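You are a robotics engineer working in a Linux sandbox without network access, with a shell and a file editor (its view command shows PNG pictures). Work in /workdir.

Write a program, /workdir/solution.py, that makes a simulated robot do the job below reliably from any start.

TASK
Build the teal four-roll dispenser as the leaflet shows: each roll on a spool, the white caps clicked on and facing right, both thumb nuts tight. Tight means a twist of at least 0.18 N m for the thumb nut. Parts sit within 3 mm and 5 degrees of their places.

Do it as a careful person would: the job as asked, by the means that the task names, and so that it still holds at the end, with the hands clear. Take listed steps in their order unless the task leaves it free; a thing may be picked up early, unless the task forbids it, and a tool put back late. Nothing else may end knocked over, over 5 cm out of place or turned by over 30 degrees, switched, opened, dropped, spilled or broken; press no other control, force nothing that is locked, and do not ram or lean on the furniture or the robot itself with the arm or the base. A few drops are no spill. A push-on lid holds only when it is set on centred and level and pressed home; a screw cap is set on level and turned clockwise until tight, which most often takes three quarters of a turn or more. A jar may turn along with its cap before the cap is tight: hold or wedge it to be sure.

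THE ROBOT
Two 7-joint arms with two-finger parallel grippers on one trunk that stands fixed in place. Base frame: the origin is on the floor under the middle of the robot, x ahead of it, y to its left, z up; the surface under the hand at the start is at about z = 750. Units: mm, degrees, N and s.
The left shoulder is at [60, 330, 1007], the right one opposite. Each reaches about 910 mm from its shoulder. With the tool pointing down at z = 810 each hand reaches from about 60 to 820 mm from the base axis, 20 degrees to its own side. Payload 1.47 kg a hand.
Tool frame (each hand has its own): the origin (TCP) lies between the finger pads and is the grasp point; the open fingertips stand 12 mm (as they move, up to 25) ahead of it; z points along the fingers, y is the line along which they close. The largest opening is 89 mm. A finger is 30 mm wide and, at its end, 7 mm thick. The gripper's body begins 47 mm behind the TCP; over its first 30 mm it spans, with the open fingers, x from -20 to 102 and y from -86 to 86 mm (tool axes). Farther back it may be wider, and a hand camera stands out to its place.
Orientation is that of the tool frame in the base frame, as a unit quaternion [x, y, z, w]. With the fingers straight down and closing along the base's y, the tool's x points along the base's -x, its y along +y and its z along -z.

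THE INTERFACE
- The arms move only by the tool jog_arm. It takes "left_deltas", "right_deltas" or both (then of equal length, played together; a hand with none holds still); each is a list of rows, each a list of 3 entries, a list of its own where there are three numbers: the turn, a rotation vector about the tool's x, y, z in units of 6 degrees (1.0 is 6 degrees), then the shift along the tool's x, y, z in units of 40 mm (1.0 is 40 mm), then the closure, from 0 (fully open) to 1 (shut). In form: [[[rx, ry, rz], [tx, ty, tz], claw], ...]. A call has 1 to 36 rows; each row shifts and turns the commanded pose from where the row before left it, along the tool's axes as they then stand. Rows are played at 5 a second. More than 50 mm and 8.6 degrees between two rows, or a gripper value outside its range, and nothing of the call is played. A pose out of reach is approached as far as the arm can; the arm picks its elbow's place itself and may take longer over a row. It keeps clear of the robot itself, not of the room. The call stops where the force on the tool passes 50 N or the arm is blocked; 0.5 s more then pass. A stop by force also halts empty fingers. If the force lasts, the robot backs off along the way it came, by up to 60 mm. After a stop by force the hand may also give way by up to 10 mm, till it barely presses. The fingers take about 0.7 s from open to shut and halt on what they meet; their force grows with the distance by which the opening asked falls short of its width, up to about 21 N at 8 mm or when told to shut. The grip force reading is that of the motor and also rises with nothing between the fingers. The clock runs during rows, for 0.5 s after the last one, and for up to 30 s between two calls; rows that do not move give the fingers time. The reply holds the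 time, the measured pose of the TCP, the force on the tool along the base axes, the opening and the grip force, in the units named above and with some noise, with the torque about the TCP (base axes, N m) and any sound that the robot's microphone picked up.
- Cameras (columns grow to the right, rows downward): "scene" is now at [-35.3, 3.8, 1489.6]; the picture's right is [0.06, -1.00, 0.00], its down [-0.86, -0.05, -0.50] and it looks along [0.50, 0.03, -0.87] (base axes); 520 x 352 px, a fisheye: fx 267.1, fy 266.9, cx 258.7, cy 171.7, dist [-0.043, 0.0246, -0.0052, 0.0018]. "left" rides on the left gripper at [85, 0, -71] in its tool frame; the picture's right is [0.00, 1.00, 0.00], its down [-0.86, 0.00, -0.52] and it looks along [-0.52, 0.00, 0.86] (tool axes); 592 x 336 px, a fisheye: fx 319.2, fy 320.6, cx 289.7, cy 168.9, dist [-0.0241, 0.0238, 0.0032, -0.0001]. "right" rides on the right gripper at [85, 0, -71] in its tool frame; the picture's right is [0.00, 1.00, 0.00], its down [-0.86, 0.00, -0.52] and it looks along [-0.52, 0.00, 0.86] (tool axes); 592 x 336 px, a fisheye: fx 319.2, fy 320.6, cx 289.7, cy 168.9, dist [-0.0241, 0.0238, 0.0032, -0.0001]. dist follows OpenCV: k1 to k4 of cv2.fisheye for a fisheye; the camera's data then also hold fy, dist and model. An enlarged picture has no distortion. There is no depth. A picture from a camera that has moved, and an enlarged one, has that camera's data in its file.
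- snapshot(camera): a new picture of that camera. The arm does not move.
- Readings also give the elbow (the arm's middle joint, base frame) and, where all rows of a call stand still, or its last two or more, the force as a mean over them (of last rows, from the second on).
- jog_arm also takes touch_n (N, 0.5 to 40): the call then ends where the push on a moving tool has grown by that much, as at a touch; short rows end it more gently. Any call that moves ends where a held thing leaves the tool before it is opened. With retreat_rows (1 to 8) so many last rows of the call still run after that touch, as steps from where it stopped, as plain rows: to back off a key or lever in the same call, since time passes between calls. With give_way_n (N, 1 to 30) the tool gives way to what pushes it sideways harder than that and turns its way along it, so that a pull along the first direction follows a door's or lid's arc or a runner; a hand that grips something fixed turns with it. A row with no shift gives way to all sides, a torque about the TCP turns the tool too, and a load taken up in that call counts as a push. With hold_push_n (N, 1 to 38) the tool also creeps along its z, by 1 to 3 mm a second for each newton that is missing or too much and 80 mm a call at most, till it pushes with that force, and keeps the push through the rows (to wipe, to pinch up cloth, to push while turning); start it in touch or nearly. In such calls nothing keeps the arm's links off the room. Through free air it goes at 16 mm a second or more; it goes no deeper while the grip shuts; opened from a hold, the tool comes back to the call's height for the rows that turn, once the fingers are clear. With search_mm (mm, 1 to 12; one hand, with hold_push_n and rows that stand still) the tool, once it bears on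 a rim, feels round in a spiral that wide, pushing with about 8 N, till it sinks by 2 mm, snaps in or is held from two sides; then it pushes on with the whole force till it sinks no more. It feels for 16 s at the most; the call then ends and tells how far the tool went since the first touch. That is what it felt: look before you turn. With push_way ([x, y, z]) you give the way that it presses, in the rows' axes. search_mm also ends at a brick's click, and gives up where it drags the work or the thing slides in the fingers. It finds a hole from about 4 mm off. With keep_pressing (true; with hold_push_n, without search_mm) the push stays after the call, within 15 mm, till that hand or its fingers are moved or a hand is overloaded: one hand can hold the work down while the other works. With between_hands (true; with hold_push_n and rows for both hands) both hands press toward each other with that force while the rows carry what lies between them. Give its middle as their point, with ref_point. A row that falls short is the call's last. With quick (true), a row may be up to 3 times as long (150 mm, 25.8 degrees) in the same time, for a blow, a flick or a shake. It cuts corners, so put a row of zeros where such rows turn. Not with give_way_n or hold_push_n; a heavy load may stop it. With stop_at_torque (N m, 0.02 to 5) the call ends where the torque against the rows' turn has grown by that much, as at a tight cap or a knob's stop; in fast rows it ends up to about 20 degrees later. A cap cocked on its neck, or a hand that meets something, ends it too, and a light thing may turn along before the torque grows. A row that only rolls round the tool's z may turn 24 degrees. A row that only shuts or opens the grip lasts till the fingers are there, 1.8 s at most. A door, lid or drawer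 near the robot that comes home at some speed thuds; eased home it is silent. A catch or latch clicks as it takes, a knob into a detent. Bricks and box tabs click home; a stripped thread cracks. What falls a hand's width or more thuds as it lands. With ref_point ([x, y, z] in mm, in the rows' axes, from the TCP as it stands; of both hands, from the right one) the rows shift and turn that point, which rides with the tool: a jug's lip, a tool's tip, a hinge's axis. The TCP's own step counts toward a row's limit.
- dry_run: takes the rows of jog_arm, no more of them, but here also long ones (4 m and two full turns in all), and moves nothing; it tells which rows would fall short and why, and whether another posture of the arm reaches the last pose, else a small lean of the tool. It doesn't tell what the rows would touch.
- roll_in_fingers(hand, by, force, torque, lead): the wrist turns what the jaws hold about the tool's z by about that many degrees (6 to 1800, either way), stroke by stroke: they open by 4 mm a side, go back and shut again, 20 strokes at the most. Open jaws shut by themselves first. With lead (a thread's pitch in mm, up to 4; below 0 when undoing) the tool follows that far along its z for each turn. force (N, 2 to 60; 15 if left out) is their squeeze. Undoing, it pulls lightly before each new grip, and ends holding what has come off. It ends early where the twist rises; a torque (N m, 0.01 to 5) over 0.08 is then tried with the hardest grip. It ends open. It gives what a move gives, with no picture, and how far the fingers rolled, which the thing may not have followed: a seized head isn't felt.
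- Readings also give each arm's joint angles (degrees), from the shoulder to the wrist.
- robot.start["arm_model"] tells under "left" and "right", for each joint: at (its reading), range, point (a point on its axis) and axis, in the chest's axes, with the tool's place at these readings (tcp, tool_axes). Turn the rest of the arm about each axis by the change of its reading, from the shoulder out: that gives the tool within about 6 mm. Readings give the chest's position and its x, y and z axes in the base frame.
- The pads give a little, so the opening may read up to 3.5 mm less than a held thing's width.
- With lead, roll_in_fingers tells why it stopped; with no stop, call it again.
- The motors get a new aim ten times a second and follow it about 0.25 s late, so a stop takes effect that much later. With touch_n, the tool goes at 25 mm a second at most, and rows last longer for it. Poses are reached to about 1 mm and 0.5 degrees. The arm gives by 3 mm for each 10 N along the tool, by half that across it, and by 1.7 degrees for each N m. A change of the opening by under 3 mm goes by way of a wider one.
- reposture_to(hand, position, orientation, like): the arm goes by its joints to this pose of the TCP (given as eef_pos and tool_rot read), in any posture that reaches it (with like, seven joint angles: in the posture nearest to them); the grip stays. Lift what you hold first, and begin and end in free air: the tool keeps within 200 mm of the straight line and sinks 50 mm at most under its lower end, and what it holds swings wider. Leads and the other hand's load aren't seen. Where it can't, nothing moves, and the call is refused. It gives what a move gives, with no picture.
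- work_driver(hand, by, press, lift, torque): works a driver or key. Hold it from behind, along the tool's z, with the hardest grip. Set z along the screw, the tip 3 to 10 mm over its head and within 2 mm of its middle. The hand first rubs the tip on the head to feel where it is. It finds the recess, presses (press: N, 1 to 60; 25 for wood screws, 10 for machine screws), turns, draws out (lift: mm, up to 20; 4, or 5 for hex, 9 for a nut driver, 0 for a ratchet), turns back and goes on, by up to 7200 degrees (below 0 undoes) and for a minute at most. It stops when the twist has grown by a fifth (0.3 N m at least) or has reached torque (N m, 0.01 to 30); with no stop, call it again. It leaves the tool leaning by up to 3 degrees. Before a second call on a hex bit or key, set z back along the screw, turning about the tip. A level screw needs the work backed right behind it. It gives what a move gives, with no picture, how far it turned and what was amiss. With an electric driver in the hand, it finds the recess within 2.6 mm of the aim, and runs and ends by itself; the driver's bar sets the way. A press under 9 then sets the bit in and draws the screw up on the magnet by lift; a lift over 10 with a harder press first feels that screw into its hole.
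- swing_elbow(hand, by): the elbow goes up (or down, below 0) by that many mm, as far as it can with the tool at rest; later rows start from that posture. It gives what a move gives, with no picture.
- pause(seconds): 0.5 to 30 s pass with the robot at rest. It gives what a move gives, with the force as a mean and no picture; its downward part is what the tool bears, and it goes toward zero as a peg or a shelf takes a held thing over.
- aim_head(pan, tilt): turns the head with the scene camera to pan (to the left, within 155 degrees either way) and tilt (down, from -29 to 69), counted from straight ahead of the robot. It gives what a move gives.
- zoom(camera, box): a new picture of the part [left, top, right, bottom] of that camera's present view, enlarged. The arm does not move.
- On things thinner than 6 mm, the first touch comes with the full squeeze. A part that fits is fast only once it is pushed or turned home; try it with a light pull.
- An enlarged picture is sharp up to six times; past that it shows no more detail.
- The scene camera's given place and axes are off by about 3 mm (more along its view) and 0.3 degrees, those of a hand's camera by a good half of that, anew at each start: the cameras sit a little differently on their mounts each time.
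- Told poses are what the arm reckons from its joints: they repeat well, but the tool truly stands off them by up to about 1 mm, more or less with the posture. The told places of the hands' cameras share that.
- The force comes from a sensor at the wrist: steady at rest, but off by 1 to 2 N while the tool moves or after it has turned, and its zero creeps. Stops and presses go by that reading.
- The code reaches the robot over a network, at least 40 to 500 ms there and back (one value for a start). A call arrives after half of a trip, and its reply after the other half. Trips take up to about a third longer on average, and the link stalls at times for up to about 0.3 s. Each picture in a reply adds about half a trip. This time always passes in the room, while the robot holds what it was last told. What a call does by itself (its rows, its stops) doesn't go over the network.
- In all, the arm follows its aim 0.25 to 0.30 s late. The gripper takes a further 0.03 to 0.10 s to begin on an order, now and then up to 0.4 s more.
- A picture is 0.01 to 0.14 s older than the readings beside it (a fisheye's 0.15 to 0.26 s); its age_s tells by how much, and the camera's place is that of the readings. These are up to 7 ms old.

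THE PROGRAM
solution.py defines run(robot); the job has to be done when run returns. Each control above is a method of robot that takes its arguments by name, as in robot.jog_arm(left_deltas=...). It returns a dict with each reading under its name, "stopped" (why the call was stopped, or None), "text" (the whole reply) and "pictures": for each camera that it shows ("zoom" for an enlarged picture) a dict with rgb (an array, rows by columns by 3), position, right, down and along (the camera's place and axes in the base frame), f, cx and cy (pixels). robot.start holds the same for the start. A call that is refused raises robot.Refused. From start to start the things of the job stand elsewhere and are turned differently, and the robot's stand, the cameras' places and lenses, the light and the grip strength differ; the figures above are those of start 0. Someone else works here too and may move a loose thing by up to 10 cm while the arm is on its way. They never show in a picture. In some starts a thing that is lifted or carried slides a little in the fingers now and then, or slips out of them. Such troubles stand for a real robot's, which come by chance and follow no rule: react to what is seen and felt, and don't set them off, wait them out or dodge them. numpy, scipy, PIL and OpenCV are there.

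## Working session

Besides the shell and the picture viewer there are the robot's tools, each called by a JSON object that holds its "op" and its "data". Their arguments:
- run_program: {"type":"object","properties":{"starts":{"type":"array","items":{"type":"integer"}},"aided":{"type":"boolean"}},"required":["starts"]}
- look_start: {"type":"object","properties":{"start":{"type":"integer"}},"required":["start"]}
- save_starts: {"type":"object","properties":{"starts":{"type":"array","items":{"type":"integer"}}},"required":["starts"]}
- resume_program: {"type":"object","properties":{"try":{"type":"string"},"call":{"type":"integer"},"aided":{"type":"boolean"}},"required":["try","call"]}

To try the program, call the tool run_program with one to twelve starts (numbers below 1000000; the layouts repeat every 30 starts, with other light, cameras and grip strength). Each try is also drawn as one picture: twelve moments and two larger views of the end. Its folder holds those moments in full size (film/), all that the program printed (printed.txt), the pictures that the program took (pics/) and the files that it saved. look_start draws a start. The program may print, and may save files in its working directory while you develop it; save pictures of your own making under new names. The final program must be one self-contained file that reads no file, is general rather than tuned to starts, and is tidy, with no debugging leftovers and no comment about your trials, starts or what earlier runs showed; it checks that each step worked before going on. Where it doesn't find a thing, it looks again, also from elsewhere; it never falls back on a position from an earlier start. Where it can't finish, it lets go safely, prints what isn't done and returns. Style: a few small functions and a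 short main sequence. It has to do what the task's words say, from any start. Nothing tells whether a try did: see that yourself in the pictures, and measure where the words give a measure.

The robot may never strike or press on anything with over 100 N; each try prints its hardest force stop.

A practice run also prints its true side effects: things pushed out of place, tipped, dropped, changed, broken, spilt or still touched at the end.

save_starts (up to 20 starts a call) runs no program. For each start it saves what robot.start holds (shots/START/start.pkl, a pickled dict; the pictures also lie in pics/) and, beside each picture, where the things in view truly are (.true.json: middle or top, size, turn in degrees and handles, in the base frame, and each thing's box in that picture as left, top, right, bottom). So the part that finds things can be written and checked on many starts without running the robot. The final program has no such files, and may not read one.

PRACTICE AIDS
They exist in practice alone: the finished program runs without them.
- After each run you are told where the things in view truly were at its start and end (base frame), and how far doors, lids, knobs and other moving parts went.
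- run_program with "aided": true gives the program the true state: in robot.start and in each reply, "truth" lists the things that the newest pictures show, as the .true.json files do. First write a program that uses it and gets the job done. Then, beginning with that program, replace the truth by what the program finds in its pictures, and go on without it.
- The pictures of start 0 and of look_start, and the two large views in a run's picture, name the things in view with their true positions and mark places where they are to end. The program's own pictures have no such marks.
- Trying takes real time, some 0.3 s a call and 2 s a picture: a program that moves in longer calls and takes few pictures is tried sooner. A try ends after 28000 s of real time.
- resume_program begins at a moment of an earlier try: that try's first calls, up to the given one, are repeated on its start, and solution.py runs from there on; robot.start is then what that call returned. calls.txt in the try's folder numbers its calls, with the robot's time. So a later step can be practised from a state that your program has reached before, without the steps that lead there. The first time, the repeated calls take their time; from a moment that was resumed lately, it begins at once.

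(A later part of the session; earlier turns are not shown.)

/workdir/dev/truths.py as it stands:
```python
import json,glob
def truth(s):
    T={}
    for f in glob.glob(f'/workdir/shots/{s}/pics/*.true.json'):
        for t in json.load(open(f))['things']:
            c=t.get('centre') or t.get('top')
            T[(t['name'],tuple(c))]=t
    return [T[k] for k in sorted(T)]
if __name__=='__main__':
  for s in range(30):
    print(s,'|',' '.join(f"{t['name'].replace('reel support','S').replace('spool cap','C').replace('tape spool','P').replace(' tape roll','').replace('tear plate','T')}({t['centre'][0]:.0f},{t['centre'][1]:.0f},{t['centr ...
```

```bash
cd /workdir && cat src/e_bench.py
```

```text
# ---------------------------------------------------------------- the workbench

class Bench:
    """The arms, and what is known of the things on the table."""

    def __init__(self, robot):
        self.robot = robot
        self.arms = [Arm(robot, side) for side in ("left", "right")]
        self.things, self.missing = [], []
        self.base = self.rack = self.backdrop = None
        self.far_side = np.inf  # where the kit ends
        self.correction = np.eye(4)  # of the head camera's pose
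        self.setbacks, self.dice = 0, np.random.default_rng(0)

    def all(self, kind):
        return [thing for thing in self.things if thing.kind is kind]

    def besides(self, *things):
        return [thing for thing in self.things if thing not in things]

    def cloud(self, *without):
        return np.vstack([0 * Z] + [thing.cloud() for thing in self.besides(*without)])

    def lose(self, thing):
        self.things.remove(thing)
        self.missing.append(thing)

    def regain(self, thing, pose):
        thing.pose = pose
        self.missing.remove(thing)
        self.things.append(thing)

    def update(self, thing, *matches):
        score, match = max(matches, key=first)
        if score < SURE:
            raise Trouble(f"the {thing.kind.name} is not where it was expected")
        thing.pose = match.pose

    def efforts(self, arm, poses, opening, cloud, most_lean=1):
        """How awkward each tool pose is (infinite if it won't do), and the joint angles for it."""
        boxes = gripper_boxes(opening, None)
        costs, joints = np.full(len(poses), np.inf), np.zeros((len(poses), 7))
        chosen = np.flatnonzero((corners(boxes) @ poses[:, 2, :3].T + poses[:, 2, 3]).min(0) > TABLE - 2)
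        if len(chosen):
            joints[chosen], leans, poses = arm.solve(poses[chosen])
            for k, lean, pose in zip(chosen, leans, poses):
                if lean < most_lean and abs(joints[k, 6]) < 160:
                    strain = norm((joints[k] - USUAL[arm.side])[[2, 4]]) / 30
                    costs[k] = lean + strain + self.crowding(boxes, pose, cloud)
        return costs + 3 * self.setbacks * self.dice.random(len(costs)), joints  # after a setback, try it another way

    def crowding(self, boxes, pose, cloud):
        (x, _, z), gaps = apply(pose, corners(boxes)).T, clearances(boxes, pose, cloud)
        if gaps.min() < -1 or z.min() < TABLE - 2 or x.min() < TRUNK:
            return np.inf
        return (30 / (gaps + 2)).sum() + 3 * max(TABLE + 1 - z.min(), 0) + max(x.max() - self.far_side, 0) / 10

    def easiest(self, arms, poses, opening, cloud, extra=0):
        """The arm and the index of the tool pose that go together best."""
        costs = np.array([costs + extra + norm(joints - arm.joints, axis=1) / 100
                          for arm in arms for costs, joints in [self.efforts(arm, poses, opening, cloud)]])
        if costs.min() == np.inf:
            raise Trouble("the hand has no room")
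        return arms[costs.min(1).argmin()], costs.min(0).argmin()

    def park(self, but=None):
        for arm in self.arms:
            if arm is not but:
                arm.park(self.cloud())

    def move(self, arm, pose):
        self.park(but=arm)
        arm.travel(pose, self.cloud())

    def overview(self, share=0.56):
        self.park()
        return View(enlarged(self.robot, "scene", share), self.correction)

    def peer(self, place, distance):
        """A hand camera's view of a place."""
        eyes = [shift(place) @ turn(yaw * Z) @ turn(tilt * X) @ shift(0, distance / 8, -distance)
                for yaw in ROUND for tilt in (155, 175, 195)]
        poses = eyes @ inv(self.arms[0].mount)
        arm, index = self.easiest(self.arms, poses, WIDEST, self.cloud())
        arm.grip(WIDEST)
        self.move(arm, poses[index])
        return arm.look()

    def face_base(self):
        """Turns the head till it sees the base, and then toward it. Returns the base as seen."""
        for pan in (-8, 35, -50):
            self.robot.aim_head(pan=pan + 3 * self.setbacks, tilt=52)
            view = self.overview(0.75)
            middle = apply(view.pose, Z * (TABLE - view.eye[2]) / view.pose[2, 2])
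            score, base = view.find(Thing(BASE), (), middle, 400)
            if score > SURE:
                x, y, z = unit(apply(base.pose, 70 * Y) - view.eye)
                self.robot.aim_head(pan=float(np.degrees(np.arctan2(y, x))), tilt=float(2 - np.degrees(np.arcsin(z))))
                return base
        raise Trouble("the base is not to be seen")

    def find_base(self):
        """Measures the base with a hand's camera, and sets the head's camera right by that."""
        self.base = base = self.face_base()
        self.things = [base]
        self.add(Thing(LEAFLET), self.overview(0.75))
        self.update(base, self.peer(apply(base.pose, 40 * Y), 340).find(base, (), base.footing(), 30))
        view = self.overview()
        seen = view.fit(view.find(base, (), base.footing(), 30)[1], (), (20, 20, 10, 0.1, 0.1, 20))
        self.correction = self.correction @ view.correction(seen, base)

    def add(self, thing, view):
        self.update(thing, view.find(thing, self.things, self.base.footing(), 400))
        self.things.append(thing)

    def rack_matches(self, view, kind, parts):
        """Matches for a rack near its parts, and under each pair of them."""
        places = [part.footing() for part in parts]
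        yield view.find(Thing(kind), self.things, np.mean(places, axis=0), 100)
        for (a, b), hole in itertools.product(itertools.combinations(places, 2), RACK_HOLES[:3]):
            pose = shift(a) @ turn(np.degrees(np.arctan2(*(b - a)[1::-1])) * Z) @ shift(-hole * X)
            rack = view.fit(Thing(kind, pose), self.things, LEVEL)
            yield view.score(rack, self.things), rack

    def take_stock(self):
        self.park()
        for arm in self.arms:
            arm.calibrate()
        self.find_base()
        view = self.overview()
        self.add(replace(RACKED_SUPPORTS), view)
        self.things += [Thing(kind if kind is SUPPORT_RACK else SUPPORT, pose) for kind, pose in self.things.pop().pieces()]
        self.missing = [Thing(kind) for kind in (*ROLLS, PLATE, NUT, NUT, *[CAP] * 4, *[SPOOL] * 4)]
        self.seek(view, self.base.footing(), 420)
        for kind, part in ((SPOOL_RACK, SPOOL), (CAP_RACK, CAP), (PLATE_STAND, PLATE)):
            self.things.append(max(self.rack_matches(view, kind, self.locate(part)), key=first)[1])
        self.rack = self.all(SPOOL_RACK)[0]
        self.far_side = self.cloud(*self.all(LEAFLET))[:, 0].max()
        self.backdrop = view.light.copy()
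        for part in self.things:
            if part.kind.holds:
                view.blot_out(self.backdrop, part)

    def seek(self, view, footing, radius, least=SURE):
        for thing in list(self.missing):
            match = view.fit(thing, self.things, thing.kind.spread)
            score = view.score(match, self.things)
            if score < 0.5:
                score, match = view.find(thing, self.things, footing, radius)
            if score > least:
                self.regain(thing, match.pose)

    def survey(self):
        """Checks that each loose thing is where it was last seen, and seeks those that are not."""
        view = self.overview()
        view.discount(self.backdrop)
        for thing in [thing for thing in self.things if thing.kind.holds or thing is self.base]:
            others = self.besides(thing)
            if view.score(view.fit(thing, others, STILL), others) < 0.3:
                self.lose(thing)
        self.seek(view, self.base.footing(), 420, 0.2)

    def locate(self, kind):
        """The things of a kind. Where the head has missed one, a hand's camera looks for it."""
        places = [thing.footing() for thing in self.missing if thing.kind is kind and thing.place.any()]
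        for place in [*places, *apply(self.base.pose, box((0, -170, 170), (0, 200), 0))]:
            if any(thing.kind is kind for thing in self.missing):
                self.seek(self.peer(place, 320), np.r_[place[:2], TABLE], 160)
        if not self.all(kind):
            raise Trouble(f"no {kind.name} is to be seen")
        return self.all(kind)

    def free_spots(self):
        """The roomiest points on the table within the kit."""
        kit = ConvexHull(self.cloud(*self.all(LEAFLET))[1:, :2]).equations
        spots = self.base.footing() + lattice(300, 20)
        spots = spots[within([kit], spots[:, :2], -30)]
        return spots[np.argsort(-KDTree(self.cloud()[:, :2]).query(spots[:, :2])[0])[:3]]


# ---------------------------------------------------------------- picking and placing

SLACK = 12  # how much wider than a part the fingers open


@dataclass
class Grasp:
    cost: float
    arm: Arm
    part: Thing
    pose: np.ndarray
    width: float
    mounts: bool  # whether the part can go to its seat in this grasp


def spun(pose, kind):
    return pose @ np.array([turn(angle * Z) for angle in kind.spins])


def grasps(bench, arms, parts, goal=None):
    """The grasps that bring one of the parts to a goal; without a goal, those that merely lift it."""
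    for arm, part in itertools.product(arms, parts):
        kind, cloud, mounts = part.kind, bench.cloud(part), goal is not None
        for hold in kind.holds:
            for tool, cost in hold.for_mounting() if mounts else hold.from_all_sides():
                poses, opening = spun(part.pose, kind) @ tool, hold.width + SLACK
                costs, start = bench.efforts(arm, poses, opening, cloud, most_lean=6)
                costs += cost + norm(start - arm.joints, axis=1) / 100 + 3 * (arm.side == "right")
                if mounts and costs.min() < np.inf:
                    placing, end = bench.efforts(arm, spun(raised(goal, kind.proud), kind) @ tool, opening, cloud, 0.5)
                    costs += (placing[:, None] + norm(start - end[:, None], axis=2) / 100).min(0)
                if costs.min() < np.inf:
                    yield Grasp(costs.min(), arm, part, poses[costs.argmin()], hold.width, mounts)


def plan(bench, arms, parts, goal):
    """The best grasp, if there is any."""
    options = list(grasps(bench, arms, parts, goal)) or grasps(bench, arms, parts)
    return min(options, key=lambda grasp: grasp.cost, default=None)


def examine(bench, view, part, goal):
    others = bench.besides(part)
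    guesses = [part.at(pose) for pose in (part.pose, goal) if norm(pose[:3, 3] - part.place) < 45]
    bench.update(part, view.find(part, others, part.footing(), 25), *(view.track(it, others, LOOSE) for it in guesses))


def approach(bench, parts, goal):
    """Chooses one of the parts and looks at it from above its grasp. Returns that grasp."""
    grasp = plan(bench, bench.arms, parts, goal)
    if not grasp or not grasp.mounts:
        part = grasp.part if grasp else parts[0]
        examine(bench, bench.peer(part.place, 230), part, goal)
        grasp = plan(bench, bench.arms, parts, goal)
    for _ in range(4):
        if not grasp:
            break
        arm, seen_from = grasp.arm, grasp.pose
        arm.grip(grasp.width + SLACK)
        bench.move(arm, raised(grasp.pose, 55))
        examine(bench, arm.look(), grasp.part, goal)
        grasp = plan(bench, [arm], [grasp.part], goal)
        if grasp and near(seen_from, grasp.pose, 15, 35):
            return grasp
    raise Trouble("there is no way to grip it")


def lift(bench, grasp):
    arm, part = grasp.arm, grasp.part
    arm.grip(grasp.width + SLACK)
    arm.posture(raised(grasp.pose, 30))
    arm.jog(arm.solve(grasp.pose[None], arm.joints[None])[2][0], pace=4, touch_n=8)
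    if not near(arm.pose, grasp.pose, 3.5, 8):
        raise Trouble("the fingers met something on their way down")
    arm.grip(0)
    if abs(arm.width - grasp.width) > 4.5:
        raise Trouble("the fingers did not close on it")
    miss = offset(np.eye(4), inv(arm.pose) @ grasp.pose) * (1, 0, 1, 0, 1, 0)  # the pads centre the part
    arm.held, arm.taken_from = part.at(nudged(np.eye(4), miss) @ inv(grasp.pose) @ part.pose), part.pose
    bench.lose(part)
    arm.rise(25)


def release(arm):
    arm.held = None
    arm.grip(arm.width + SLACK - 2)
    arm.rise(50)


def set_down(bench, arm, pose):
    bench.move(arm, raised(pose, 25))
    arm.jog(pose, pace=3, touch_n=4)
    release(arm)


def stand_up(bench, arm):
    """Sets the held part down where there is room, as upright as the hand can turn it."""
    poses, points = [], np.vstack([arm.held.cloud(), corners(gripper_boxes(arm.width, None))])
    for spot, yaw, pitch in itertools.product(bench.free_spots(), ROUND[::2], range(-35, 60, 5)):
        pose = turn(yaw * Z) @ turn(180 * X) @ turn(pitch * Y)
        poses.append(shift(spot - apply(pose, points)[:, 2].min() * Z) @ pose)
    tilt = np.degrees(np.arccos((poses @ arm.held.pose)[:, 2, 2].clip(-1, 1)))
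    set_down(bench, arm, poses[bench.easiest([arm], np.array(poses), arm.width + SLACK, bench.cloud(), tilt)[1]])


def line_up(bench, arm, host, seat):
    """Brings the held part over its seat, looking at both together. Returns the tool pose that seats it."""
    hover = max(arm.held.kind.entry + 12, 35)
    for _ in range(3):
        arm.posture(raised(host.pose @ seat @ inv(arm.held.pose), hover))
        view, held = arm.look(), arm.held.at(arm.pose @ arm.held.pose)
        bench.update(held, view.track(held, bench.things, HELD, arm.pose[:3, [2, 0, 1]], range(-24, 25, 4)))
        bench.update(host, view.track(host, [*bench.besides(host), held], LEVEL))
        arm.held.pose = inv(arm.pose) @ held.pose
        if near(held.pose, raised(host.pose @ seat, hover), 5, 6):
            break
    return host.pose @ seat @ inv(arm.held.pose)


def lower(arm, target):
    """Lowers the held part gently, and feels round for the way in if it bears too early. Tells if it went in."""
    kind = arm.held.kind
    arm.posture(raised(target, kind.entry + 6))
    arm.jog(raised(target, -1), pace=1.5, touch_n=4)
    for options in ({}, {"search_mm": 3}):
        if arm.pose[2, 3] > target[2, 3] + kind.drop and kind not in REELS:  # rubbing would prise a reel apart
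            arm.press(5, **options)
    return arm.pose[2, 3] < target[2, 3] + kind.drop


def insert(bench, arm, host, seat):
    """Carries the held part to its seat and lowers it in."""
    kind, seats = arm.held.kind, spun(seat, arm.held.kind)
    poses = raised(host.pose, kind.proud) @ seats @ inv(arm.held.pose)
    index = bench.easiest([arm], poses, arm.width + SLACK - 2, bench.cloud())[1]
    bench.move(arm, raised(poses[index], max(kind.entry + 12, 35)))
    for aside in (0, 0.8, -0.8, 1.6, -1.6, 0.4, -0.4):
        if lower(arm, line_up(bench, arm, host, shift(aside * X) @ seats[index])):
            return
        arm.rise(12)
    raise Trouble("it does not go in")


def seated(bench, arm, part, host, seat):
    """Looks whether a part sits in its seat."""
    view, proud = arm.look(), part.kind.proud
    bench.update(host, view.track(host, bench.besides(host), LEVEL), (0.6, host))
    bench.update(part, view.track(part, bench.besides(part), LOOSE))
    return any(near(raised(pose, height), part.pose, 2.8, 9) and norm(pose[:3, 2] - part.pose[:3, 2]) < 0.08
               for pose in spun(host.pose @ seat, part.kind) for height in (0, proud / 2, proud))


def mount(bench, parts, host, seat):
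    """Sees to it that one of the parts sits in a seat of the host. Returns it, and the arm that hovers over it."""
    goal = host.pose @ seat
    grasp = approach(bench, [part for part in parts if norm(part.place - goal[:3, 3]) < 45] or parts, goal)
    arm, part = grasp.arm, grasp.part
    if norm(part.place - goal[:3, 3]) < 15 and seated(bench, arm, part, host, seat):
        return part, arm
    lift(bench, grasp)
    if not grasp.mounts:
        stand_up(bench, arm)
        raise Trouble("it had to be stood up first")
    part.pose = goal
    insert(bench, arm, host, seat)
    release(arm)
    bench.regain(part, host.pose @ seat)
    if not seated(bench, arm, part, host, seat):
        raise Trouble("it does not sit right")
    return part, arm
```

```bash
cd /workdir && cat src/f_job.py dev/tail.py dev/b.sh dev/l.sh dev/r.sh dev/ed.py
```

```text
# ---------------------------------------------------------------- the job

TRIES = 8
SLOTS = [shift(x, 0, 37) for x in (43, 0, -43)]  # seats in the base's frame
RAIL = shift(0, 100, 57)
STUDS = [shift(x, 100, 69) for x in (70, -70)]
BAYS = [shift(x + 0.2, 0, 56.2) @ turn(-90 * Y) for x in (64.5, 21.5, -21.5, -64.5)]  # left to right, seen from the rail
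SOCKETS = [shift(x, 0, 26) for x in RACK_HOLES]  # in the spool rack's frame
HUB, BORE = shift(-0.5 * Z), shift(11.4 * Z)  # of roll and cap, in the spool's frame


def reach(bench, arm, part, pose, opening):
    """Brings the hand down to a pose given in the frame of an upright round part."""
    poses = spun(shift(part.place), part.kind) @ pose
    pose = poses[bench.easiest([arm], poses, opening, bench.cloud(part))[1]]
    arm.grip(opening)
    bench.move(arm, raised(pose, 30))
    arm.jog(pose, pace=4, touch_n=8)


def tighten(bench, arm, nut):
    reach(bench, arm, nut, NUT.grips[0].pose, NUT.grips[0].width + SLACK)
    for _ in range(5):
        reply = arm.read(bench.robot.roll_in_fingers(hand=arm.side, by=1200, lead=1, torque=0.22))
        arm.aim = arm.pose
        if "rose to the torque" in reply["text"]:
            return arm.rise(50)
    raise Trouble("it does not get tight")


def install(bench, kind, seat):
    part, arm = mount(bench, bench.locate(kind), *bench.locate(BASE), seat)
    if kind is NUT:
        tighten(bench, arm, part)
        if not seated(bench, arm, part, bench.base, seat):
            raise Trouble("it does not sit right")
    bench.things.remove(part)
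    bench.base.fittings.append(part.at(seat))


def rack_spools(bench, kind):
    """Stands each spool that lies about in the nearest free hole of the rack."""
    spools = bench.locate(kind)
    for k, spool in enumerate(spools):
        gaps = norm([(bench.rack.pose @ SOCKETS)[:, :3, 3] - other.place for other in spools], axis=2)
        if gaps[k].min() > 8:
            mount(bench, [spool], bench.rack, SOCKETS[np.where(gaps.min(0) > 8, gaps[k], np.inf).argmin()])


def load_spool(bench, kind):
    """Puts a roll on the farthest spool."""
    roll, = bench.locate(kind)
    spool = max(bench.locate(SPOOL), key=lambda spool: (norm(roll.place - spool.place) < 30, spool.place[0]))
    mount(bench, [roll], spool, HUB)
    bench.things.remove(roll)
    spool.fittings.append(roll.at(HUB))


def close_spool(bench, kind, reel):
    """Clicks a cap onto the loaded spool, which makes it a reel."""
    spool = max(bench.locate(SPOOL), key=lambda spool: len(spool.fittings))
    cap, arm = mount(bench, bench.locate(kind), spool, BORE)
    reach(bench, arm, cap, shift((5 + fingertip(14)) * Z) @ turn(180 * X), 14)
    arm.press(20)
    arm.rise(50)
    if not seated(bench, arm, cap, spool, BORE):
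        raise Trouble("it does not sit right")
    pieces = [Thing(SPOOL, inv(HUB)), Thing(CAP, inv(HUB) @ BORE)]
    bench.things = bench.besides(spool, cap) + [Thing(reel, spool.pose @ HUB, pieces)]


def let_go(bench):
    """Puts back what a hand still holds, and lifts the hands off the work."""
    for arm in bench.arms:
        if arm.held:
            set_down(bench, arm, arm.taken_from @ inv(arm.held.pose))
        elif arm.pose[2, 3] < TABLE + 100:
            release(arm)


def attempt(bench, step, *arguments):
    for bench.setbacks in range(TRIES):
        try:
            if bench.setbacks:
                let_go(bench)
            bench.survey()
            return step(bench, *arguments)
        except (Trouble, bench.robot.Refused) as trouble:
            print(f"{arguments[0].name}: {trouble}")
    raise Trouble("gave up")


def leaflet():
    """The steps, in the leaflet's order."""
    steps = [(install, SUPPORT, slot) for slot in SLOTS] + [(install, PLATE, RAIL)]
    steps += [(install, NUT, stud) for stud in STUDS]
    for roll, reel, bay in zip(ROLLS, REELS, BAYS):
        steps += [(rack_spools, SPOOL), (load_spool, roll), (close_spool, CAP, reel), (install, reel, bay)]
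    return steps


def run(robot):
    bench = Bench(robot)
    bench.take_stock()
    for step in leaflet():
        attempt(bench, *step)
    bench.park()

# ======== development log
import pickle, time, sys, traceback
np.set_printoptions(precision=1,suppress=True,linewidth=200)
class D: truth=[]; n=0; z=-1; t=0; recs=[]; bench=None
class Proxy:
    def __init__(s,r): s.r=r; s.start=r.start; s.Refused=r.Refused
    def __getattr__(s,name):
        def call(**k):
            try: r=getattr(s.r,name)(**k)
            except s.Refused as e: D.n+=1; log('REFUSED',name,k,e); raise
            D.n+=1; D.t=r.get('time',D.t)
            if name=='zoom': D.z+=1; D.truth=r.get('truth') or []
            L=[l.split(';')[0][:100] for l in r['text'].split('\n') if not l.startswith(('left_','right_','time','chest','head','hardest','stops so','truth')) and 'joints allow' not in l and l.strip()]
            side=k.get('hand') or ('left' if 'left_deltas' in k else 'right')
            o={a:b for a,b in k.items() if a in('touch_n','hold_push_n','search_mm','by','torque','stop_at_torque','give_way_n')}
            if name=='reposture_to' and norm(np.subtract(r[side+'_eef_pos'],k['position']))>3: L.append('SHORT of %s'%np.array(k['position']))
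            if name=='reposture_to' and abs(np.subtract(r[side+'_joint angles'],k['like'])).max()>20: L.append('POSTURE %s %s'%(r[side+'_joint angles'],np.array(k['like'])))
            if name not in('zoom','snapshot','aim_head') and (L or o): log('  ',name[:4],*['%s=%s'%x for x in o.items()],np.array(r[side+'_eef_pos']),'F',np.array(r[side+'_force']),'w',r[side+'_grip_width'],*[l.replace('stopped in row','row').replace(' (left hand)','').replace(' (right hand)','').replace('the force on the tool changed by as much as was asked','touch').replace('it sank and bears again, or is held from two sides','sank').replace('tool went since the first touch','went') for l in L])
            return r
        return call
import builtins
def print(*a):
    with open('log.txt','a') as f: builtins.print(*a,file=f)
def log(*a): print('c%d z%d'%(D.n,D.z),*a)
def pack(t): return (t.kind.name,t.pose.copy(),[pack(f) for f in t.fittings])
def err(t):
    N={'support':'reel support','spool':'tape spool','cap':'spool cap'}; k=t.kind
    T=D.truth['things'] if isinstance(D.truth,dict) else D.truth
    T=[x for x in T if x['name']==N.get(k.name,k.name.replace(' reel',' roll').replace(' roll',' tape roll'))]
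    if not T: return ''
    c=apply(t.pose,(k.shape.edges[:,0].min(0)+k.shape.edges[:,0].max(0))/2); x=min(T,key=lambda x:norm(c-x['centre']))
    return 'ERR %s t%s'%(c-x['centre'],x['tilt'])
def tilt(p): return np.degrees(np.arccos(np.clip(p[2,2],-1,1)))
def wrap(owner,name):
    def deco(f):
        old=globals()[name] if owner is None else getattr(owner,name)
        new=lambda *a,**k: f(old,*a,**k)
        globals().__setitem__(name,new) if owner is None else setattr(owner,name,new)
    return deco
@wrap(View,'__init__')
def _(old,s,p,c,*a): old(s,p,c,*a); s.z=D.z; s.corr=c
for nm in ('track','find'):
    @wrap(View,nm)
    def _(old,s,t,o,*a,nm=nm):
        r=old(s,t,o,*a); D.recs.append((s.z,s.corr,nm,pack(t),[pack(x) for x in (*o,*s.foreground)],a,r[0],pack(r[1]))); return r
@wrap(Bench,'update')
def _(old,s,t,*m):
    b=max(m,key=first)[1]; log('  see',t.kind.name,'/'.join('%.2f'%x[0] for x in m),b.place,'t%.1f'%tilt(b.pose),'moved',offset(t.pose,b.pose)[:3],err(b)); return old(s,t,*m)
@wrap(Bench,'seek')
def _(old,s,*a):
    M=list(s.missing); old(s,*a)
    if M and len(M)<12: log('SEEK',*['%s %.2f %s t%.0f %s'%(t.kind.name,([9]+[x[6] for x in D.recs if x[3][0]==t.kind.name and x[0]==D.z])[-1],t.place,tilt(t.pose),'MISSING' if t in s.missing else err(t)) for t in M])
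@wrap(Arm,'calibrate')
def _(old,s): old(s); log('cal',offset(np.eye(4),s.correction))
@wrap(None,'plan')
def _(old,b,*a,**k):
    r=old(b,*a,**k)
    log('  plan',*(['%.1f'%r.cost,r.arm.side,r.part.kind.name,r.pose[:3,3],'z',r.pose[:3,2],'cam',r.pose[:3,0],'w',r.width,'' if r.mounts else 'RESCUE'] if r else ['inf'])); return r
@wrap(View,'fit')
def _(old,s,t,o,spread,*a):
    r=old(s,t,o,spread,*a)
    if spread is STILL and s.score(r,o)<.45: log('  weak',t.kind.name,'%.2f'%s.score(r,o),t.place)
    return r
@wrap(Bench,'peer')
def _(old,s,*a): log('PEER',*a); return old(s,*a)
@wrap(None,'line_up')
def _(old,b,arm,*a): r=old(b,arm,*a); log('  target',r[:3,3]); return r
@wrap(None,'attempt')
def _(old,b,step,*a):
    D.bench=b; log('STEP',step.__name__,a[0].name,'t=%.0f cpu=%.0f'%(D.t,time.process_time()))
    pickle.dump(dict(things=[pack(t) for t in b.things],missing=[pack(t) for t in b.missing],b={k:v for k,v in vars(b).items() if k in('head','far_side','correction')},arms=[x.correction for x in b.arms],step=D.step),open('state%d.pkl'%D.n,'wb')); D.step+=1
    D.drop=any(k in a[0].name for k in DROPS)
    try: return old(b,step,*a)
    except Trouble:
        if not DROPS: raise
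        print('FAILED step: going on'); let_go(b)
D.step=0; DROPS=(); FAST=False; D.drop=False; D.rng=np.random.default_rng()
@wrap(Arm,'travel')
def _(old,s,*a):
    if not(s.held and D.drop): return old(s,*a)
    D.drop=False; legs=[]; s.posture=lambda *x:legs.append(x); old(s,*a); del s.posture
    P=[s.pose]+[l[0] for l in legs]; w=np.array([norm(offset(p,q)[:3]) for p,q in zip(P,P[1:])]); k=D.rng.choice(len(w),p=w/w.sum())
    for l in legs[:k]: s.posture(*l)
    f=D.rng.random(); o=offset(P[k],P[k+1]); s.posture(nudged(P[k],f*o),s.joints+f*(legs[k][1]-s.joints))
    log('DROP',s.held.kind.name,(s.pose@s.held.pose)[:3,3]); s.opening=s.width+6; s.jog(shift(20*unit(o[:3]))@s.aim,pace=11,rest=2); s.grip(0)
@wrap(None,'tighten')
def _(old,*a):
    if not FAST: old(*a)
RESUME=None; SKIP=(); STOP=99
def unpack(p):
    K={k.name:k for k in [v for v in list(globals().values()) if isinstance(v,Kind)]+ROLLS+REELS}
    return Thing(K[p[0]],p[1],[unpack(f) for f in p[2]])
@wrap(None,'leaflet')
def _(old): return [s for s in old() if s[1].name not in SKIP][D.step:STOP]
@wrap(Bench,'take_stock')
def _(old,b):
    if not RESUME: return old(b)
    S=D.S; b.things=[unpack(p) for p in S['things']]; b.missing=[unpack(p) for p in S['missing']]; vars(b).update(S['b'])
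    b.base=b.all(BASE)[0]; b.rack=b.all(SPOOL_RACK)[0]; r=b.robot.pause(seconds=0.5)
    for a,c in zip(b.arms,S['arms']): a.correction=c; a.read(r); a.aim=a.pose; a.opening=min(a.width,89)
@wrap(None,'run')
def _(old,robot):
    r=Proxy(robot)
    if RESUME:
        d='/workdir/runs/'+RESUME[0]; D.S=pickle.load(open(d+'/state%d.pkl'%RESUME[1],'rb')); D.step=D.S['step']
        try: r.start=pickle.load(open(d+'/start.pkl','rb'))
        except OSError: r.start=pickle.load(open('/workdir/shots/0/start.pkl','rb'))
    pickle.dump(r.start,open('start.pkl','wb'))
    try: old(r)
    except Exception: print(traceback.format_exc(-3))
    pickle.dump(D.recs,open('recs.pkl','wb')); log('END t=%.0f cpu=%.0f'%(D.t,time.process_time()))
cd /workdir; cat src/*.py dev/tail.py > solution.py; echo "$1" >> solution.py; python -m pyflakes solution.py 2>/dev/null | grep -v redefin | head; python -m py_compile solution.py
# short log of the runs whose folder matches
cd /workdir; for d in runs/$1*; do echo "== $d"; grep -v '^$' $d/log.txt | grep -E "SEEK|RESCUE|PEER|DROP|REFUSED|^[a-zA-Z ]+[a-z]:|END|Error|File|POSTURE|left the tool|thud|blocked|passed|overload|plan inf" | cut -c1-${2:-190}; done
# r.sh RUN from to [filter]
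awk -v a=$2 -v b=$3 '/^c[0-9]/{n=substr($1,2)+0} n>=a&&n<=b' /workdir/runs/$1/log.txt | grep -E "${4:-.}" | tr -s ' ' | sed 's/\[ /[/g; s/ \]/]/g' | cut -c1-${5:-150}
def edit(f,*pairs):
    f='/workdir/'+f; s=open(f).read()
    for a,b in zip(pairs[::2],pairs[1::2]):
        if isinstance(a,tuple):
            i=s.index(a[0]); j=s.index(a[1],i+1) if a[1] else len(s); s=s[:i]+b+s[j:]
        else:
            assert s.count(a)==1,(s.count(a),a); s=s.replace(a,b)
    open(f,'w').write(s)
```

```bash
cd /workdir && ls runs | tail -15 && ls runs/029_start9 | head -30 && python dev/ins.py 029 && cat dev/show.py dev/crop.py dev/replay.py dev/common.py dev/ins.py
```

```text
021_start0
022_start0
023_start0
024_start0
025_start0
026_start0
027_start0
028_start14
028_start2
028_start28
028_start9
029_start2
029_start9
030_start9
031_start9
calls.txt
film
film.png
log.txt
pics
printed.txt
recs.pkl
solution.py
start.pkl
state129.pkl
state157.pkl
state205.pkl
state254.pkl
state297.pkl
state30.pkl
state324.pkl
state375.pkl
state405.pkl
state411.pkl
state438.pkl
state476.pkl
state591.pkl
state598.pkl
state62.pkl
state624.pkl
state680.pkl
state714.pkl
state721.pkl
state749.pkl
state794.pkl
SUPPORT 2: tp(0,0,2) tp(0,0,1) t | 9: tps(0,-2,-1) tps(-1,0,0) tps(0,-1,0)
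PLATE 2: t | 9: t
NUT 2: t t | 9: t t
ROLL 2: tps(3,0,1) tp(0,0,3) tps(2,-2,0) t | 9: t tps(3,0,0) t tp(0,0,3)
CAP 2: t t t t t | 9: t t t t
REEL 2: t t t t t t t t tt(25,280,-26) t t t t t t t t | 9: t t t t t t t tt(42,246,-14) t t t t t t t t t t
SPOOL 9: t t
from common import *
import os
KINDS={k.name:k for k in [v for v in list(globals().values()) if isinstance(v,Kind)]+ROLLS+REELS}
def unpack(p): return Thing(KINDS[p[0]],p[1],[unpack(f) for f in p[2]])
def rundir(r): return sorted(glob.glob(f'/workdir/runs/*{r}'))[-1]
def zoom(r,z): return load(sorted([f for f in glob.glob(rundir(r)+'/pics/*zoom.png') if '/000_' not in f],key=lambda f:int(os.path.basename(f).split('_')[0]))[z])
def recs(r): return pickle.load(open(rundir(r)+'/recs.pkl','rb'))
if __name__=='__main__':
    ims=[]
    for a in sys.argv[1:]:
        if 'start' in a: r=a; R=recs(r); continue
        z=int(a.strip('r')); p=zoom(r,z); q=[x for x in R if x[0]==z]
        if not q or 'r' in a: ims.append(p['rgb']); continue
        T=[unpack(x[7]) for x in q]; ims.append(overlay(p['rgb'],View(p,q[0][1]),T+[unpack(o) for o in q[0][4] if o[0]=='finger']))
    n=min(len(ims),3) if len(ims)!=4 else 2; sheet(ims,n,min(1500,n*620))
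from show import *
# crop.py RUN z[:name] ... : raw and overlay crops round a fitted thing
ims=[];raw=[]
for a in sys.argv[1:]:
    if 'start' in a: r=a; R=recs(r); continue
    z,_,nm=a.partition(':'); z=int(z); p=zoom(r,z); q=[x for x in R if x[0]==z and nm in x[3][0]]; x=max(q,key=lambda x:x[6]); t=unpack(x[7]); v=View(p,x[1])
    u=v.pixels(t.cloud()); c=(u.min(0)+u.max(0))/2; h=(u.max(0)-u.min(0)).max()*.6; s=310/h
    M=np.array([[s,0,310-s*c[0]],[0,s,310-s*c[1]]]); im=cv2.warpAffine(p['rgb'],M,(620,620),flags=cv2.INTER_CUBIC); im=np.uint8(255*(im/255)**.7); raw.append(im.copy())
    for w in v.pixels(t.outline(v.eye,[unpack(o) for o in x[4]])[0]): cv2.circle(im,tuple(((w@M[:,:2].T+M[:,2])*16).astype(int).tolist()),14,(255,0,0),-1,cv2.LINE_AA,4)
    ims.append(im)
sheet(raw+ims if len(ims)<4 else ims,len(ims) if 1<len(ims)<4 else 2 if len(ims) in(1,4) else 3,1200)
from show import *
r=sys.argv[1]; zs=list(map(int,sys.argv[2:])); V={}
for x in recs(r):
    if x[0] not in zs: continue
    if x[0] not in V: V={x[0]:View(zoom(r,x[0]),x[1])}
    t0=time.time(); sc,t=getattr(V[x[0]],x[2])(unpack(x[3]),[unpack(o) for o in x[4]],*x[5]); f=lambda p:'%s t%.1f'%(p[:3,3].round(1),np.degrees(np.arccos(p[2,2])))
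    print(x[0],x[2],t.kind.name,'old %.2f'%x[6],f(x[7][1]),'new %.2f'%sc,f(t.pose),'%.1fs'%(time.time()-t0))
import sys,json,glob,time,pickle
sys.path.insert(0,'/workdir/dev')
exec(compile(''.join(open(f).read() for f in sorted(glob.glob('/workdir/src/*.py'))),'/workdir/solution.py','exec'))
from PIL import Image
from truths import truth
np.set_printoptions(precision=2,suppress=True,linewidth=170)
def load(f):
    c=json.load(open(f[:-3]+'json')); c['rgb']=np.array(Image.open(f).convert('RGB')); return c
STARTS=(0,2,8,9,12,14,17,20,22,25,28,29)
def survey_pics(s): return [load(f) for f in sorted(glob.glob(f'/workdir/runs/011_start{s}/pics/*zoom.png'))]
def overlay(rgb,view,things,others=(),scale=2,col=(255,0,0)):
    im=cv2.resize(rgb,None,fx=scale,fy=scale,interpolation=cv2.INTER_CUBIC)
    for t in things:
        for u in view.pixels(t.outline(view.eye,[o for o in (*things,*others) if o is not t])[0]):
            if abs(u).max()<3000: cv2.circle(im,tuple(((u+.5)*scale*16-8).astype(int).tolist()),12,col,-1,cv2.LINE_AA,4)
    return im
def sheet(ims,cols,width=1900,out='/workdir/pics/m.png'):
    s=width//cols; ims=[cv2.resize(i,(s,s),interpolation=cv2.INTER_AREA) for i in ims]; ims+=[ims[0]*0]*(-len(ims)%cols)
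    Image.fromarray(np.vstack([np.hstack(ims[i:i+cols]) for i in range(0,len(ims),cols)])).save(out)
import re,sys,glob,collections
import numpy as np
vec=lambda s:np.array(s.split(),float)
out=collections.defaultdict(list)
for pat in sys.argv[1:]:
  for d in sorted(glob.glob(f'/workdir/runs/{pat}*')):
    seen=[];cur=None;loc=collections.defaultdict(list)
    for l in open(d+'/log.txt'):
        m=re.search(r'see (.*?) \d',l)
        if m: seen.append(m[1].split()[-1]); cur=None
        m=re.search(r'target \[(.*?)\]',l)
        if m: T=vec(m[1]); cur=[]; loc[seen[-2]].append(cur)
        m=re.search(r'jog_ (touch_n=[34]|hold_push_n=\d search|hold_push_n=\d ).*?\[(.*?)\]',l)
        if m and cur is not None: cur.append(('t' if 'touch' in m[1] else 's' if 'search' in m[1] else 'p',vec(m[2])-T))
    for k,v in loc.items(): out[k].append(d.split('start')[1]+': '+' '.join(''.join(x[0] for x in c)+('(%.0f,%.0f,%.0f)'%tuple(c[-1][1]) if len(c)>1 else '') for c in v if c).replace('-0','0'))
for k,v in out.items(): print(k.upper(),' | '.join(v))
```

View /workdir/start0/pics/000_scene.png

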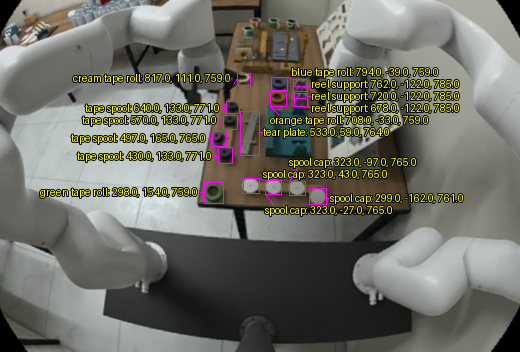

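```bash
cd /workdir && ls runs/029_start9/film && sh dev/r.sh 029_start9 476 600 "see|target|jog_|STEP|plan|:" 170 | head -70
```

```text
00_0s.png
01_40s.png
02_101s.png
03_157s.png
04_220s.png
05_306s.png
06_426s.png
07_586s.png
08_762s.png
09_940s.png
10_1100s.png
11_1235s.png
c476 z72 see spool 0.65/0.60 [570.4 35.1 775.7] t0.6 moved [-0.4 -0.2 0.1] ERR [0.4 2.1 -0.6] t0
c476 z72 see cap 0.80 [570.2 34.3 787.5] t0.7 moved [-0.3 -0.2 -0.7] ERR [0.2 1.3 -0.] t0
c476 z72 STEP install green reel t=715 cpu=135
c480 z73 plan 39.4 left green reel [576.4 39. 791.5] z [-0.6 -0.4 -0.7] cam [0.6 0.4 -0.7] w 58 
c486 z74 see green reel 0.69/0.80 [570.5 34.9 775.8] t0.4 moved [0.1 -0.2 0.6] ERR [0.5 0.9 0.8] t0
c486 z74 plan 37.8 left green reel [576.7 38.2 792.1] z [-0.6 -0.3 -0.7] cam [0.6 0.3 -0.7] w 58 
c488 z74 jog_ touch_n=8 [575.8 38. 792.3] F [-0.1 -0.2 0.3] w 69.8
c498 z75 see green reel 0.66 [554.4 -206.5 845.8] t90.2 moved [1.3 -0. -1.4] ERR [-1.6 0.5 -1.2] t90
c498 z75 see base 0.57 [532.1 -207.4 749.5] t0.1 moved [-0.8 0.2 -0.] 
c498 z75 target [535.7 -207.1 813.4]
c500 z75 jog_ touch_n=4 [536.2 -207.6 846.7] F [-0.5 0.2 0.5] w 57.7 row 6: touch
c504 z76 see green reel 0.70 [552.6 -205.8 847.2] t89.3 moved [-0.1 -0. -0.1] ERR [-1.4 0.2 -0.8] t90
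c504 z76 see base 0.59 [532.5 -207.4 749.3] t0.1 moved [0.3 -0.1 -0.2] 
c504 z76 target [536.9 -207.2 813.2]
c506 z76 jog_ touch_n=4 [537.1 -208. 846.5] F [0. -0.3 0.7] w 57.7 row 6: touch
c510 z77 see green reel 0.73 [551.9 -206.4 846.9] t89.3 moved [-0.1 -0. 0.1] ERR [-1.1 0.6 -1.1] t90
c510 z77 see base 0.56 [532.4 -207.3 749.2] t0.1 moved [-0.1 0.2 -0.1] 
c510 z77 target [535.2 -207.1 812.8]
c512 z77 jog_ touch_n=4 [535.3 -208.2 846.4] F [-0.3 -0.3 1.] w 57.7 row 5: touch
c516 z78 see green reel 0.75 [553.6 -205.9 846.9] t90.2 moved [0. -0.1 -0.] ERR [-1.4 1.1 -1.1] t91
c516 z78 see base 0.59 [532.4 -207.4 749.1] t0.2 moved [-0. -0.1 -0.1] 
c516 z78 target [537.5 -207.1 812.7]
c518 z78 jog_ touch_n=4 [537.7 -208. 846.1] F [0. -0.2 0.5] w 57.7 row 6: touch
c522 z79 see green reel 0.70 [551. -206.3 846.7] t90.0 moved [0.2 -0. -0.] ERR [-1. 0.7 -1.3] t90
c522 z79 see base 0.59 [532.6 -207.3 748.9] t0.2 moved [0.3 0. -0.1] 
c522 z79 target [534.2 -207.1 812.6]
c524 z79 jog_ touch_n=4 [534.7 -208.2 846.1] F [0.1 -0.1 0.4] w 57.7 row 6: touch
c528 z80 see green reel 0.70 [552.7 -206.4 846.8] t90.1 moved [-0.1 -0. 0.] ERR [-1.3 0.6 -1.2] t90
c528 z80 see base 0.59 [532.5 -207.2 749.] t0.2 moved [-0.2 0.1 0.] 
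c528 z80 target [536.1 -207. 812.6]
c530 z80 jog_ touch_n=4 [535.8 -207.6 845.9] F [0.4 0. 0.7] w 57.7 row 5: touch
c534 z81 see green reel 0.67 [552.3 -206. 846.3] t89.9 moved [0.2 -0.1 -0.4] ERR [-0.7 1. -1.7] t90
c534 z81 see base 0.58 [532.4 -207.3 748.9] t0.2 moved [-0. -0.2 -0.] 
c534 z81 target [535.1 -207.1 812.9]
c536 z81 jog_ touch_n=4 [535.2 -207.9 846.1] F [-0.1 -0.7 0.9] w 57.7 row 5: touch
green reel: it does not go in
c543 z81 jog_ touch_n=4 [577.4 39. 798.9] F [-0.2 0.1 0.4] w 57.7 row 9: touch
c549 z82 plan 42.3 left green reel [574.6 37. 791.4] z [-0.6 -0.3 -0.7] cam [0.6 0.3 -0.7] w 58 
c555 z83 see green reel 0.73/0.84 [570. 33.8 775.5] t0.3 moved [1.7 0.3 0.4] ERR [-1. 0.8 0.5] t0
c555 z83 plan 40.0 left green reel [576.4 36.8 791.8] z [-0.6 -0.3 -0.7] cam [0.6 0.3 -0.7] w 58 
c557 z83 jog_ touch_n=8 [576.5 36.8 791.9] F [0.2 0.1 -0.5] w 69.8
c567 z84 see green reel 0.69 [553.4 -206.4 846.6] t90.2 moved [0.8 -0.1 0.1] ERR [-0.6 0.6 -1.4] t90
c567 z84 see base 0.59 [532.7 -207.5 748.9] t0.3 moved [0.3 -0.1 0.] 
c567 z84 target [536.7 -207.2 812.2]
c569 z84 jog_ touch_n=4 [537.1 -208. 845.8] F [0. 0.2 0.6] w 56.9 row 6: touch
c573 z85 see green reel 0.67 [553.2 -206.8 846.7] t90.0 moved [-0.3 -0.2 0.1] ERR [-0.8 0.2 -1.3] t91
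c573 z85 see base 0.60 [532.7 -207.3 748.9] t0.3 moved [-0. 0.1 -0.] 
c573 z85 target [537.6 -206.9 812.]
c575 z85 jog_ touch_n=4 [538. -207.9 845.6] F [-0.3 -0.1 0.5] w 56.9 row 6: touch
c579 z86 see green reel 0.66 [551.3 -206.6 846.5] t89.9 moved [-0.1 -0.1 0.] ERR [-1.7 0.4 -0.5] t91
c579 z86 see base 0.60 [532.7 -207.2 748.9] t0.3 moved [-0. 0.1 -0.] 
c579 z86 target [536.1 -206.7 811.8]
c581 z86 jog_ touch_n=4 [536.7 -207.7 845.6] F [-0.4 -0.2 0.5] w 56.9 row 6: touch
c585 z87 see green reel 0.66 [554.2 -206.3 846.8] t90.2 moved [0. -0.1 -0.] ERR [-1.8 0.7 -1.2] t91
c585 z87 see base 0.63 [532.7 -207.3 748.9] t0.3 moved [0.1 -0.1 -0.] 
c585 z87 target [538.5 -206.7 811.8]
c587 z87 jog_ touch_n=4 [538.1 -206.5 811.5] F [-0.3 -0.2 0.7] w 56.9
c591 z88 see base 0.59/0.60 [532.7 -207.3 748.9] t0.3 moved [0. 0. 0.] 
c591 z88 see green reel 0.71 [554.2 -206.7 804.7] t90.5 moved [0. 0.5 -0.5] ERR [-0.8 0.3 -0.3] t90
c591 z88 STEP rack_spools spool t=872 cpu=162
c598 z89 STEP load_spool cream roll t=881 cpu=163
c599 z90 plan 24.4 left cream roll [785.9 13.3 779.7] z [0.5 -0.4 -0.8] cam [0.6 -0.4 0.6] w 58 
```

View /workdir/runs/029_start9/film.png

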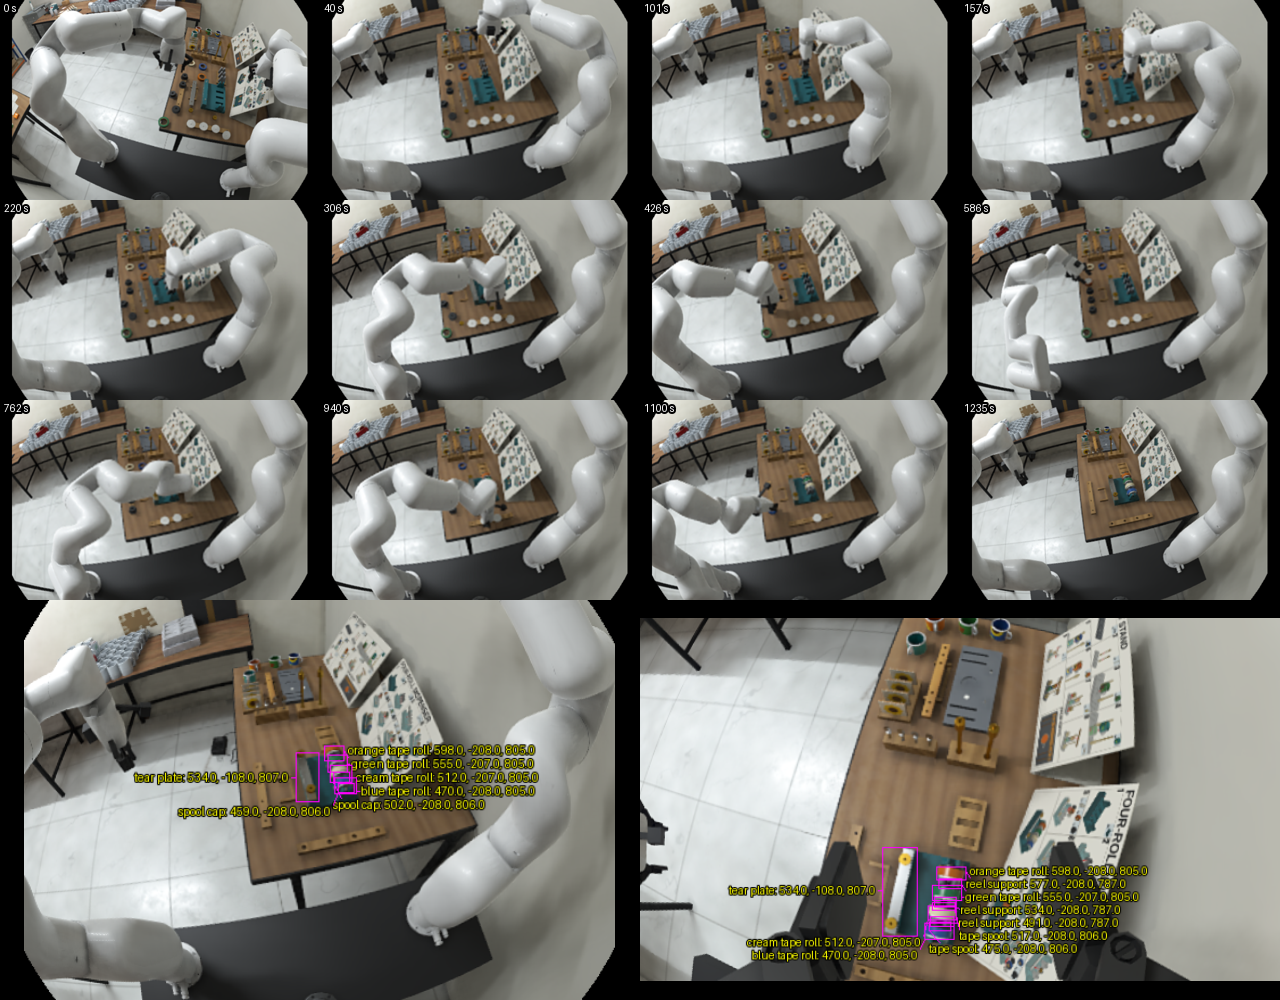

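```bash
cd /workdir && cp -r src src_031 && grep -n "roll_" runs/023_start0/log.txt runs/023_start0/printed.txt 2>/dev/null | cut -c1-330 | head; grep -n "def tighten" -A14 runs/023_start0/solution.py; grep -n "thumb nut" runs/023_start0/solution.py | head -3 | cut -c1-250; grep -n "NUT = " -A4 runs/023_start0/solution.py
```

```text
878:def tighten(bench, arm, seat):
879-    for _ in range(4):
880-        reply = arm.read(bench.robot.roll_in_fingers(hand=arm.side, by=1200, lead=1, torque=0.22))
881-        arm.aim = arm.pose
882-        if "rose to the torque" in reply["text"]:
883-            return
884-    raise Trouble("the nut does not get tight")
885-
886-
887-def click(bench, arm, seat):
888-    arm.rise(15)
889-    arm.grip(14)
890-    arm.press(20)
891-
892-
232:NUT = Kind("thumb nut", Shape([disc(12.8, -5, 5), disc(7, -10, -5)], [disc(3.05, -10, 5)], 1.5), (0.25, -1.1, 0),
232:NUT = Kind("thumb nut", Shape([disc(12.8, -5, 5), disc(7, -10, -5)], [disc(3.05, -10, 5)], 1.5), (0.25, -1.1, 0),
233-           ROUND, ((0 * Y, 0), (90 * Y, 0), (180 * Y, 0)), grips(24.5, 0, -5, (0, 20, 40)), entry=10, drop=7.5)
234-SPOOL = Kind("spool", Shape([disc(4, -20, -14), disc(24, -14, -10), disc(18.2, -10, 9.4)], [disc(6.15, -1, 9.4)]),
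235-             (0, -0.03, -0.8), ROUND, ((0 * Y, 6), (19 * Y, 0), (107 * Y, 0), (180 * Y, 0)),
236-             grips(36.4, 1, -7, (-30, -15, 0, 15, 30, 45)), entry=6, drop=2.5)
```

```bash
cd /workdir && ls runs/023_start0 | head -8; grep -n -B3 -A3 "roll " runs/023_start0/*.txt | grep -E "by=|roll_in" | cut -c1-400 | head -12
```

```text
calls.txt
film
film.png
pics
printed.txt
recs.pkl
solution.py
state105.pkl
runs/023_start0/printed.txt:62:c151 z26    roll by=1200 torque=0.22 [604.3  -7.5 843.9] F [-2.1 -0.3 -0.5] w 37.4 fingers rolled: 950.0 strokes: 6
runs/023_start0/printed.txt:63:c152 z26    roll by=1200 torque=0.22 [604.7  -7.8 841.4] F [-2.5 -0.2 -0.5] w 37.4 fingers rolled: 910.0 strokes: 6
runs/023_start0/printed.txt:64:c153 z26    roll by=1200 torque=0.22 [605.8  -6.9 840.9] F [ 0.7 -0.1  0.4] w 37.4 fingers rolled: 323.0 strokes: 4 stopped: the twist at the wrist rose to the torque asked for
```

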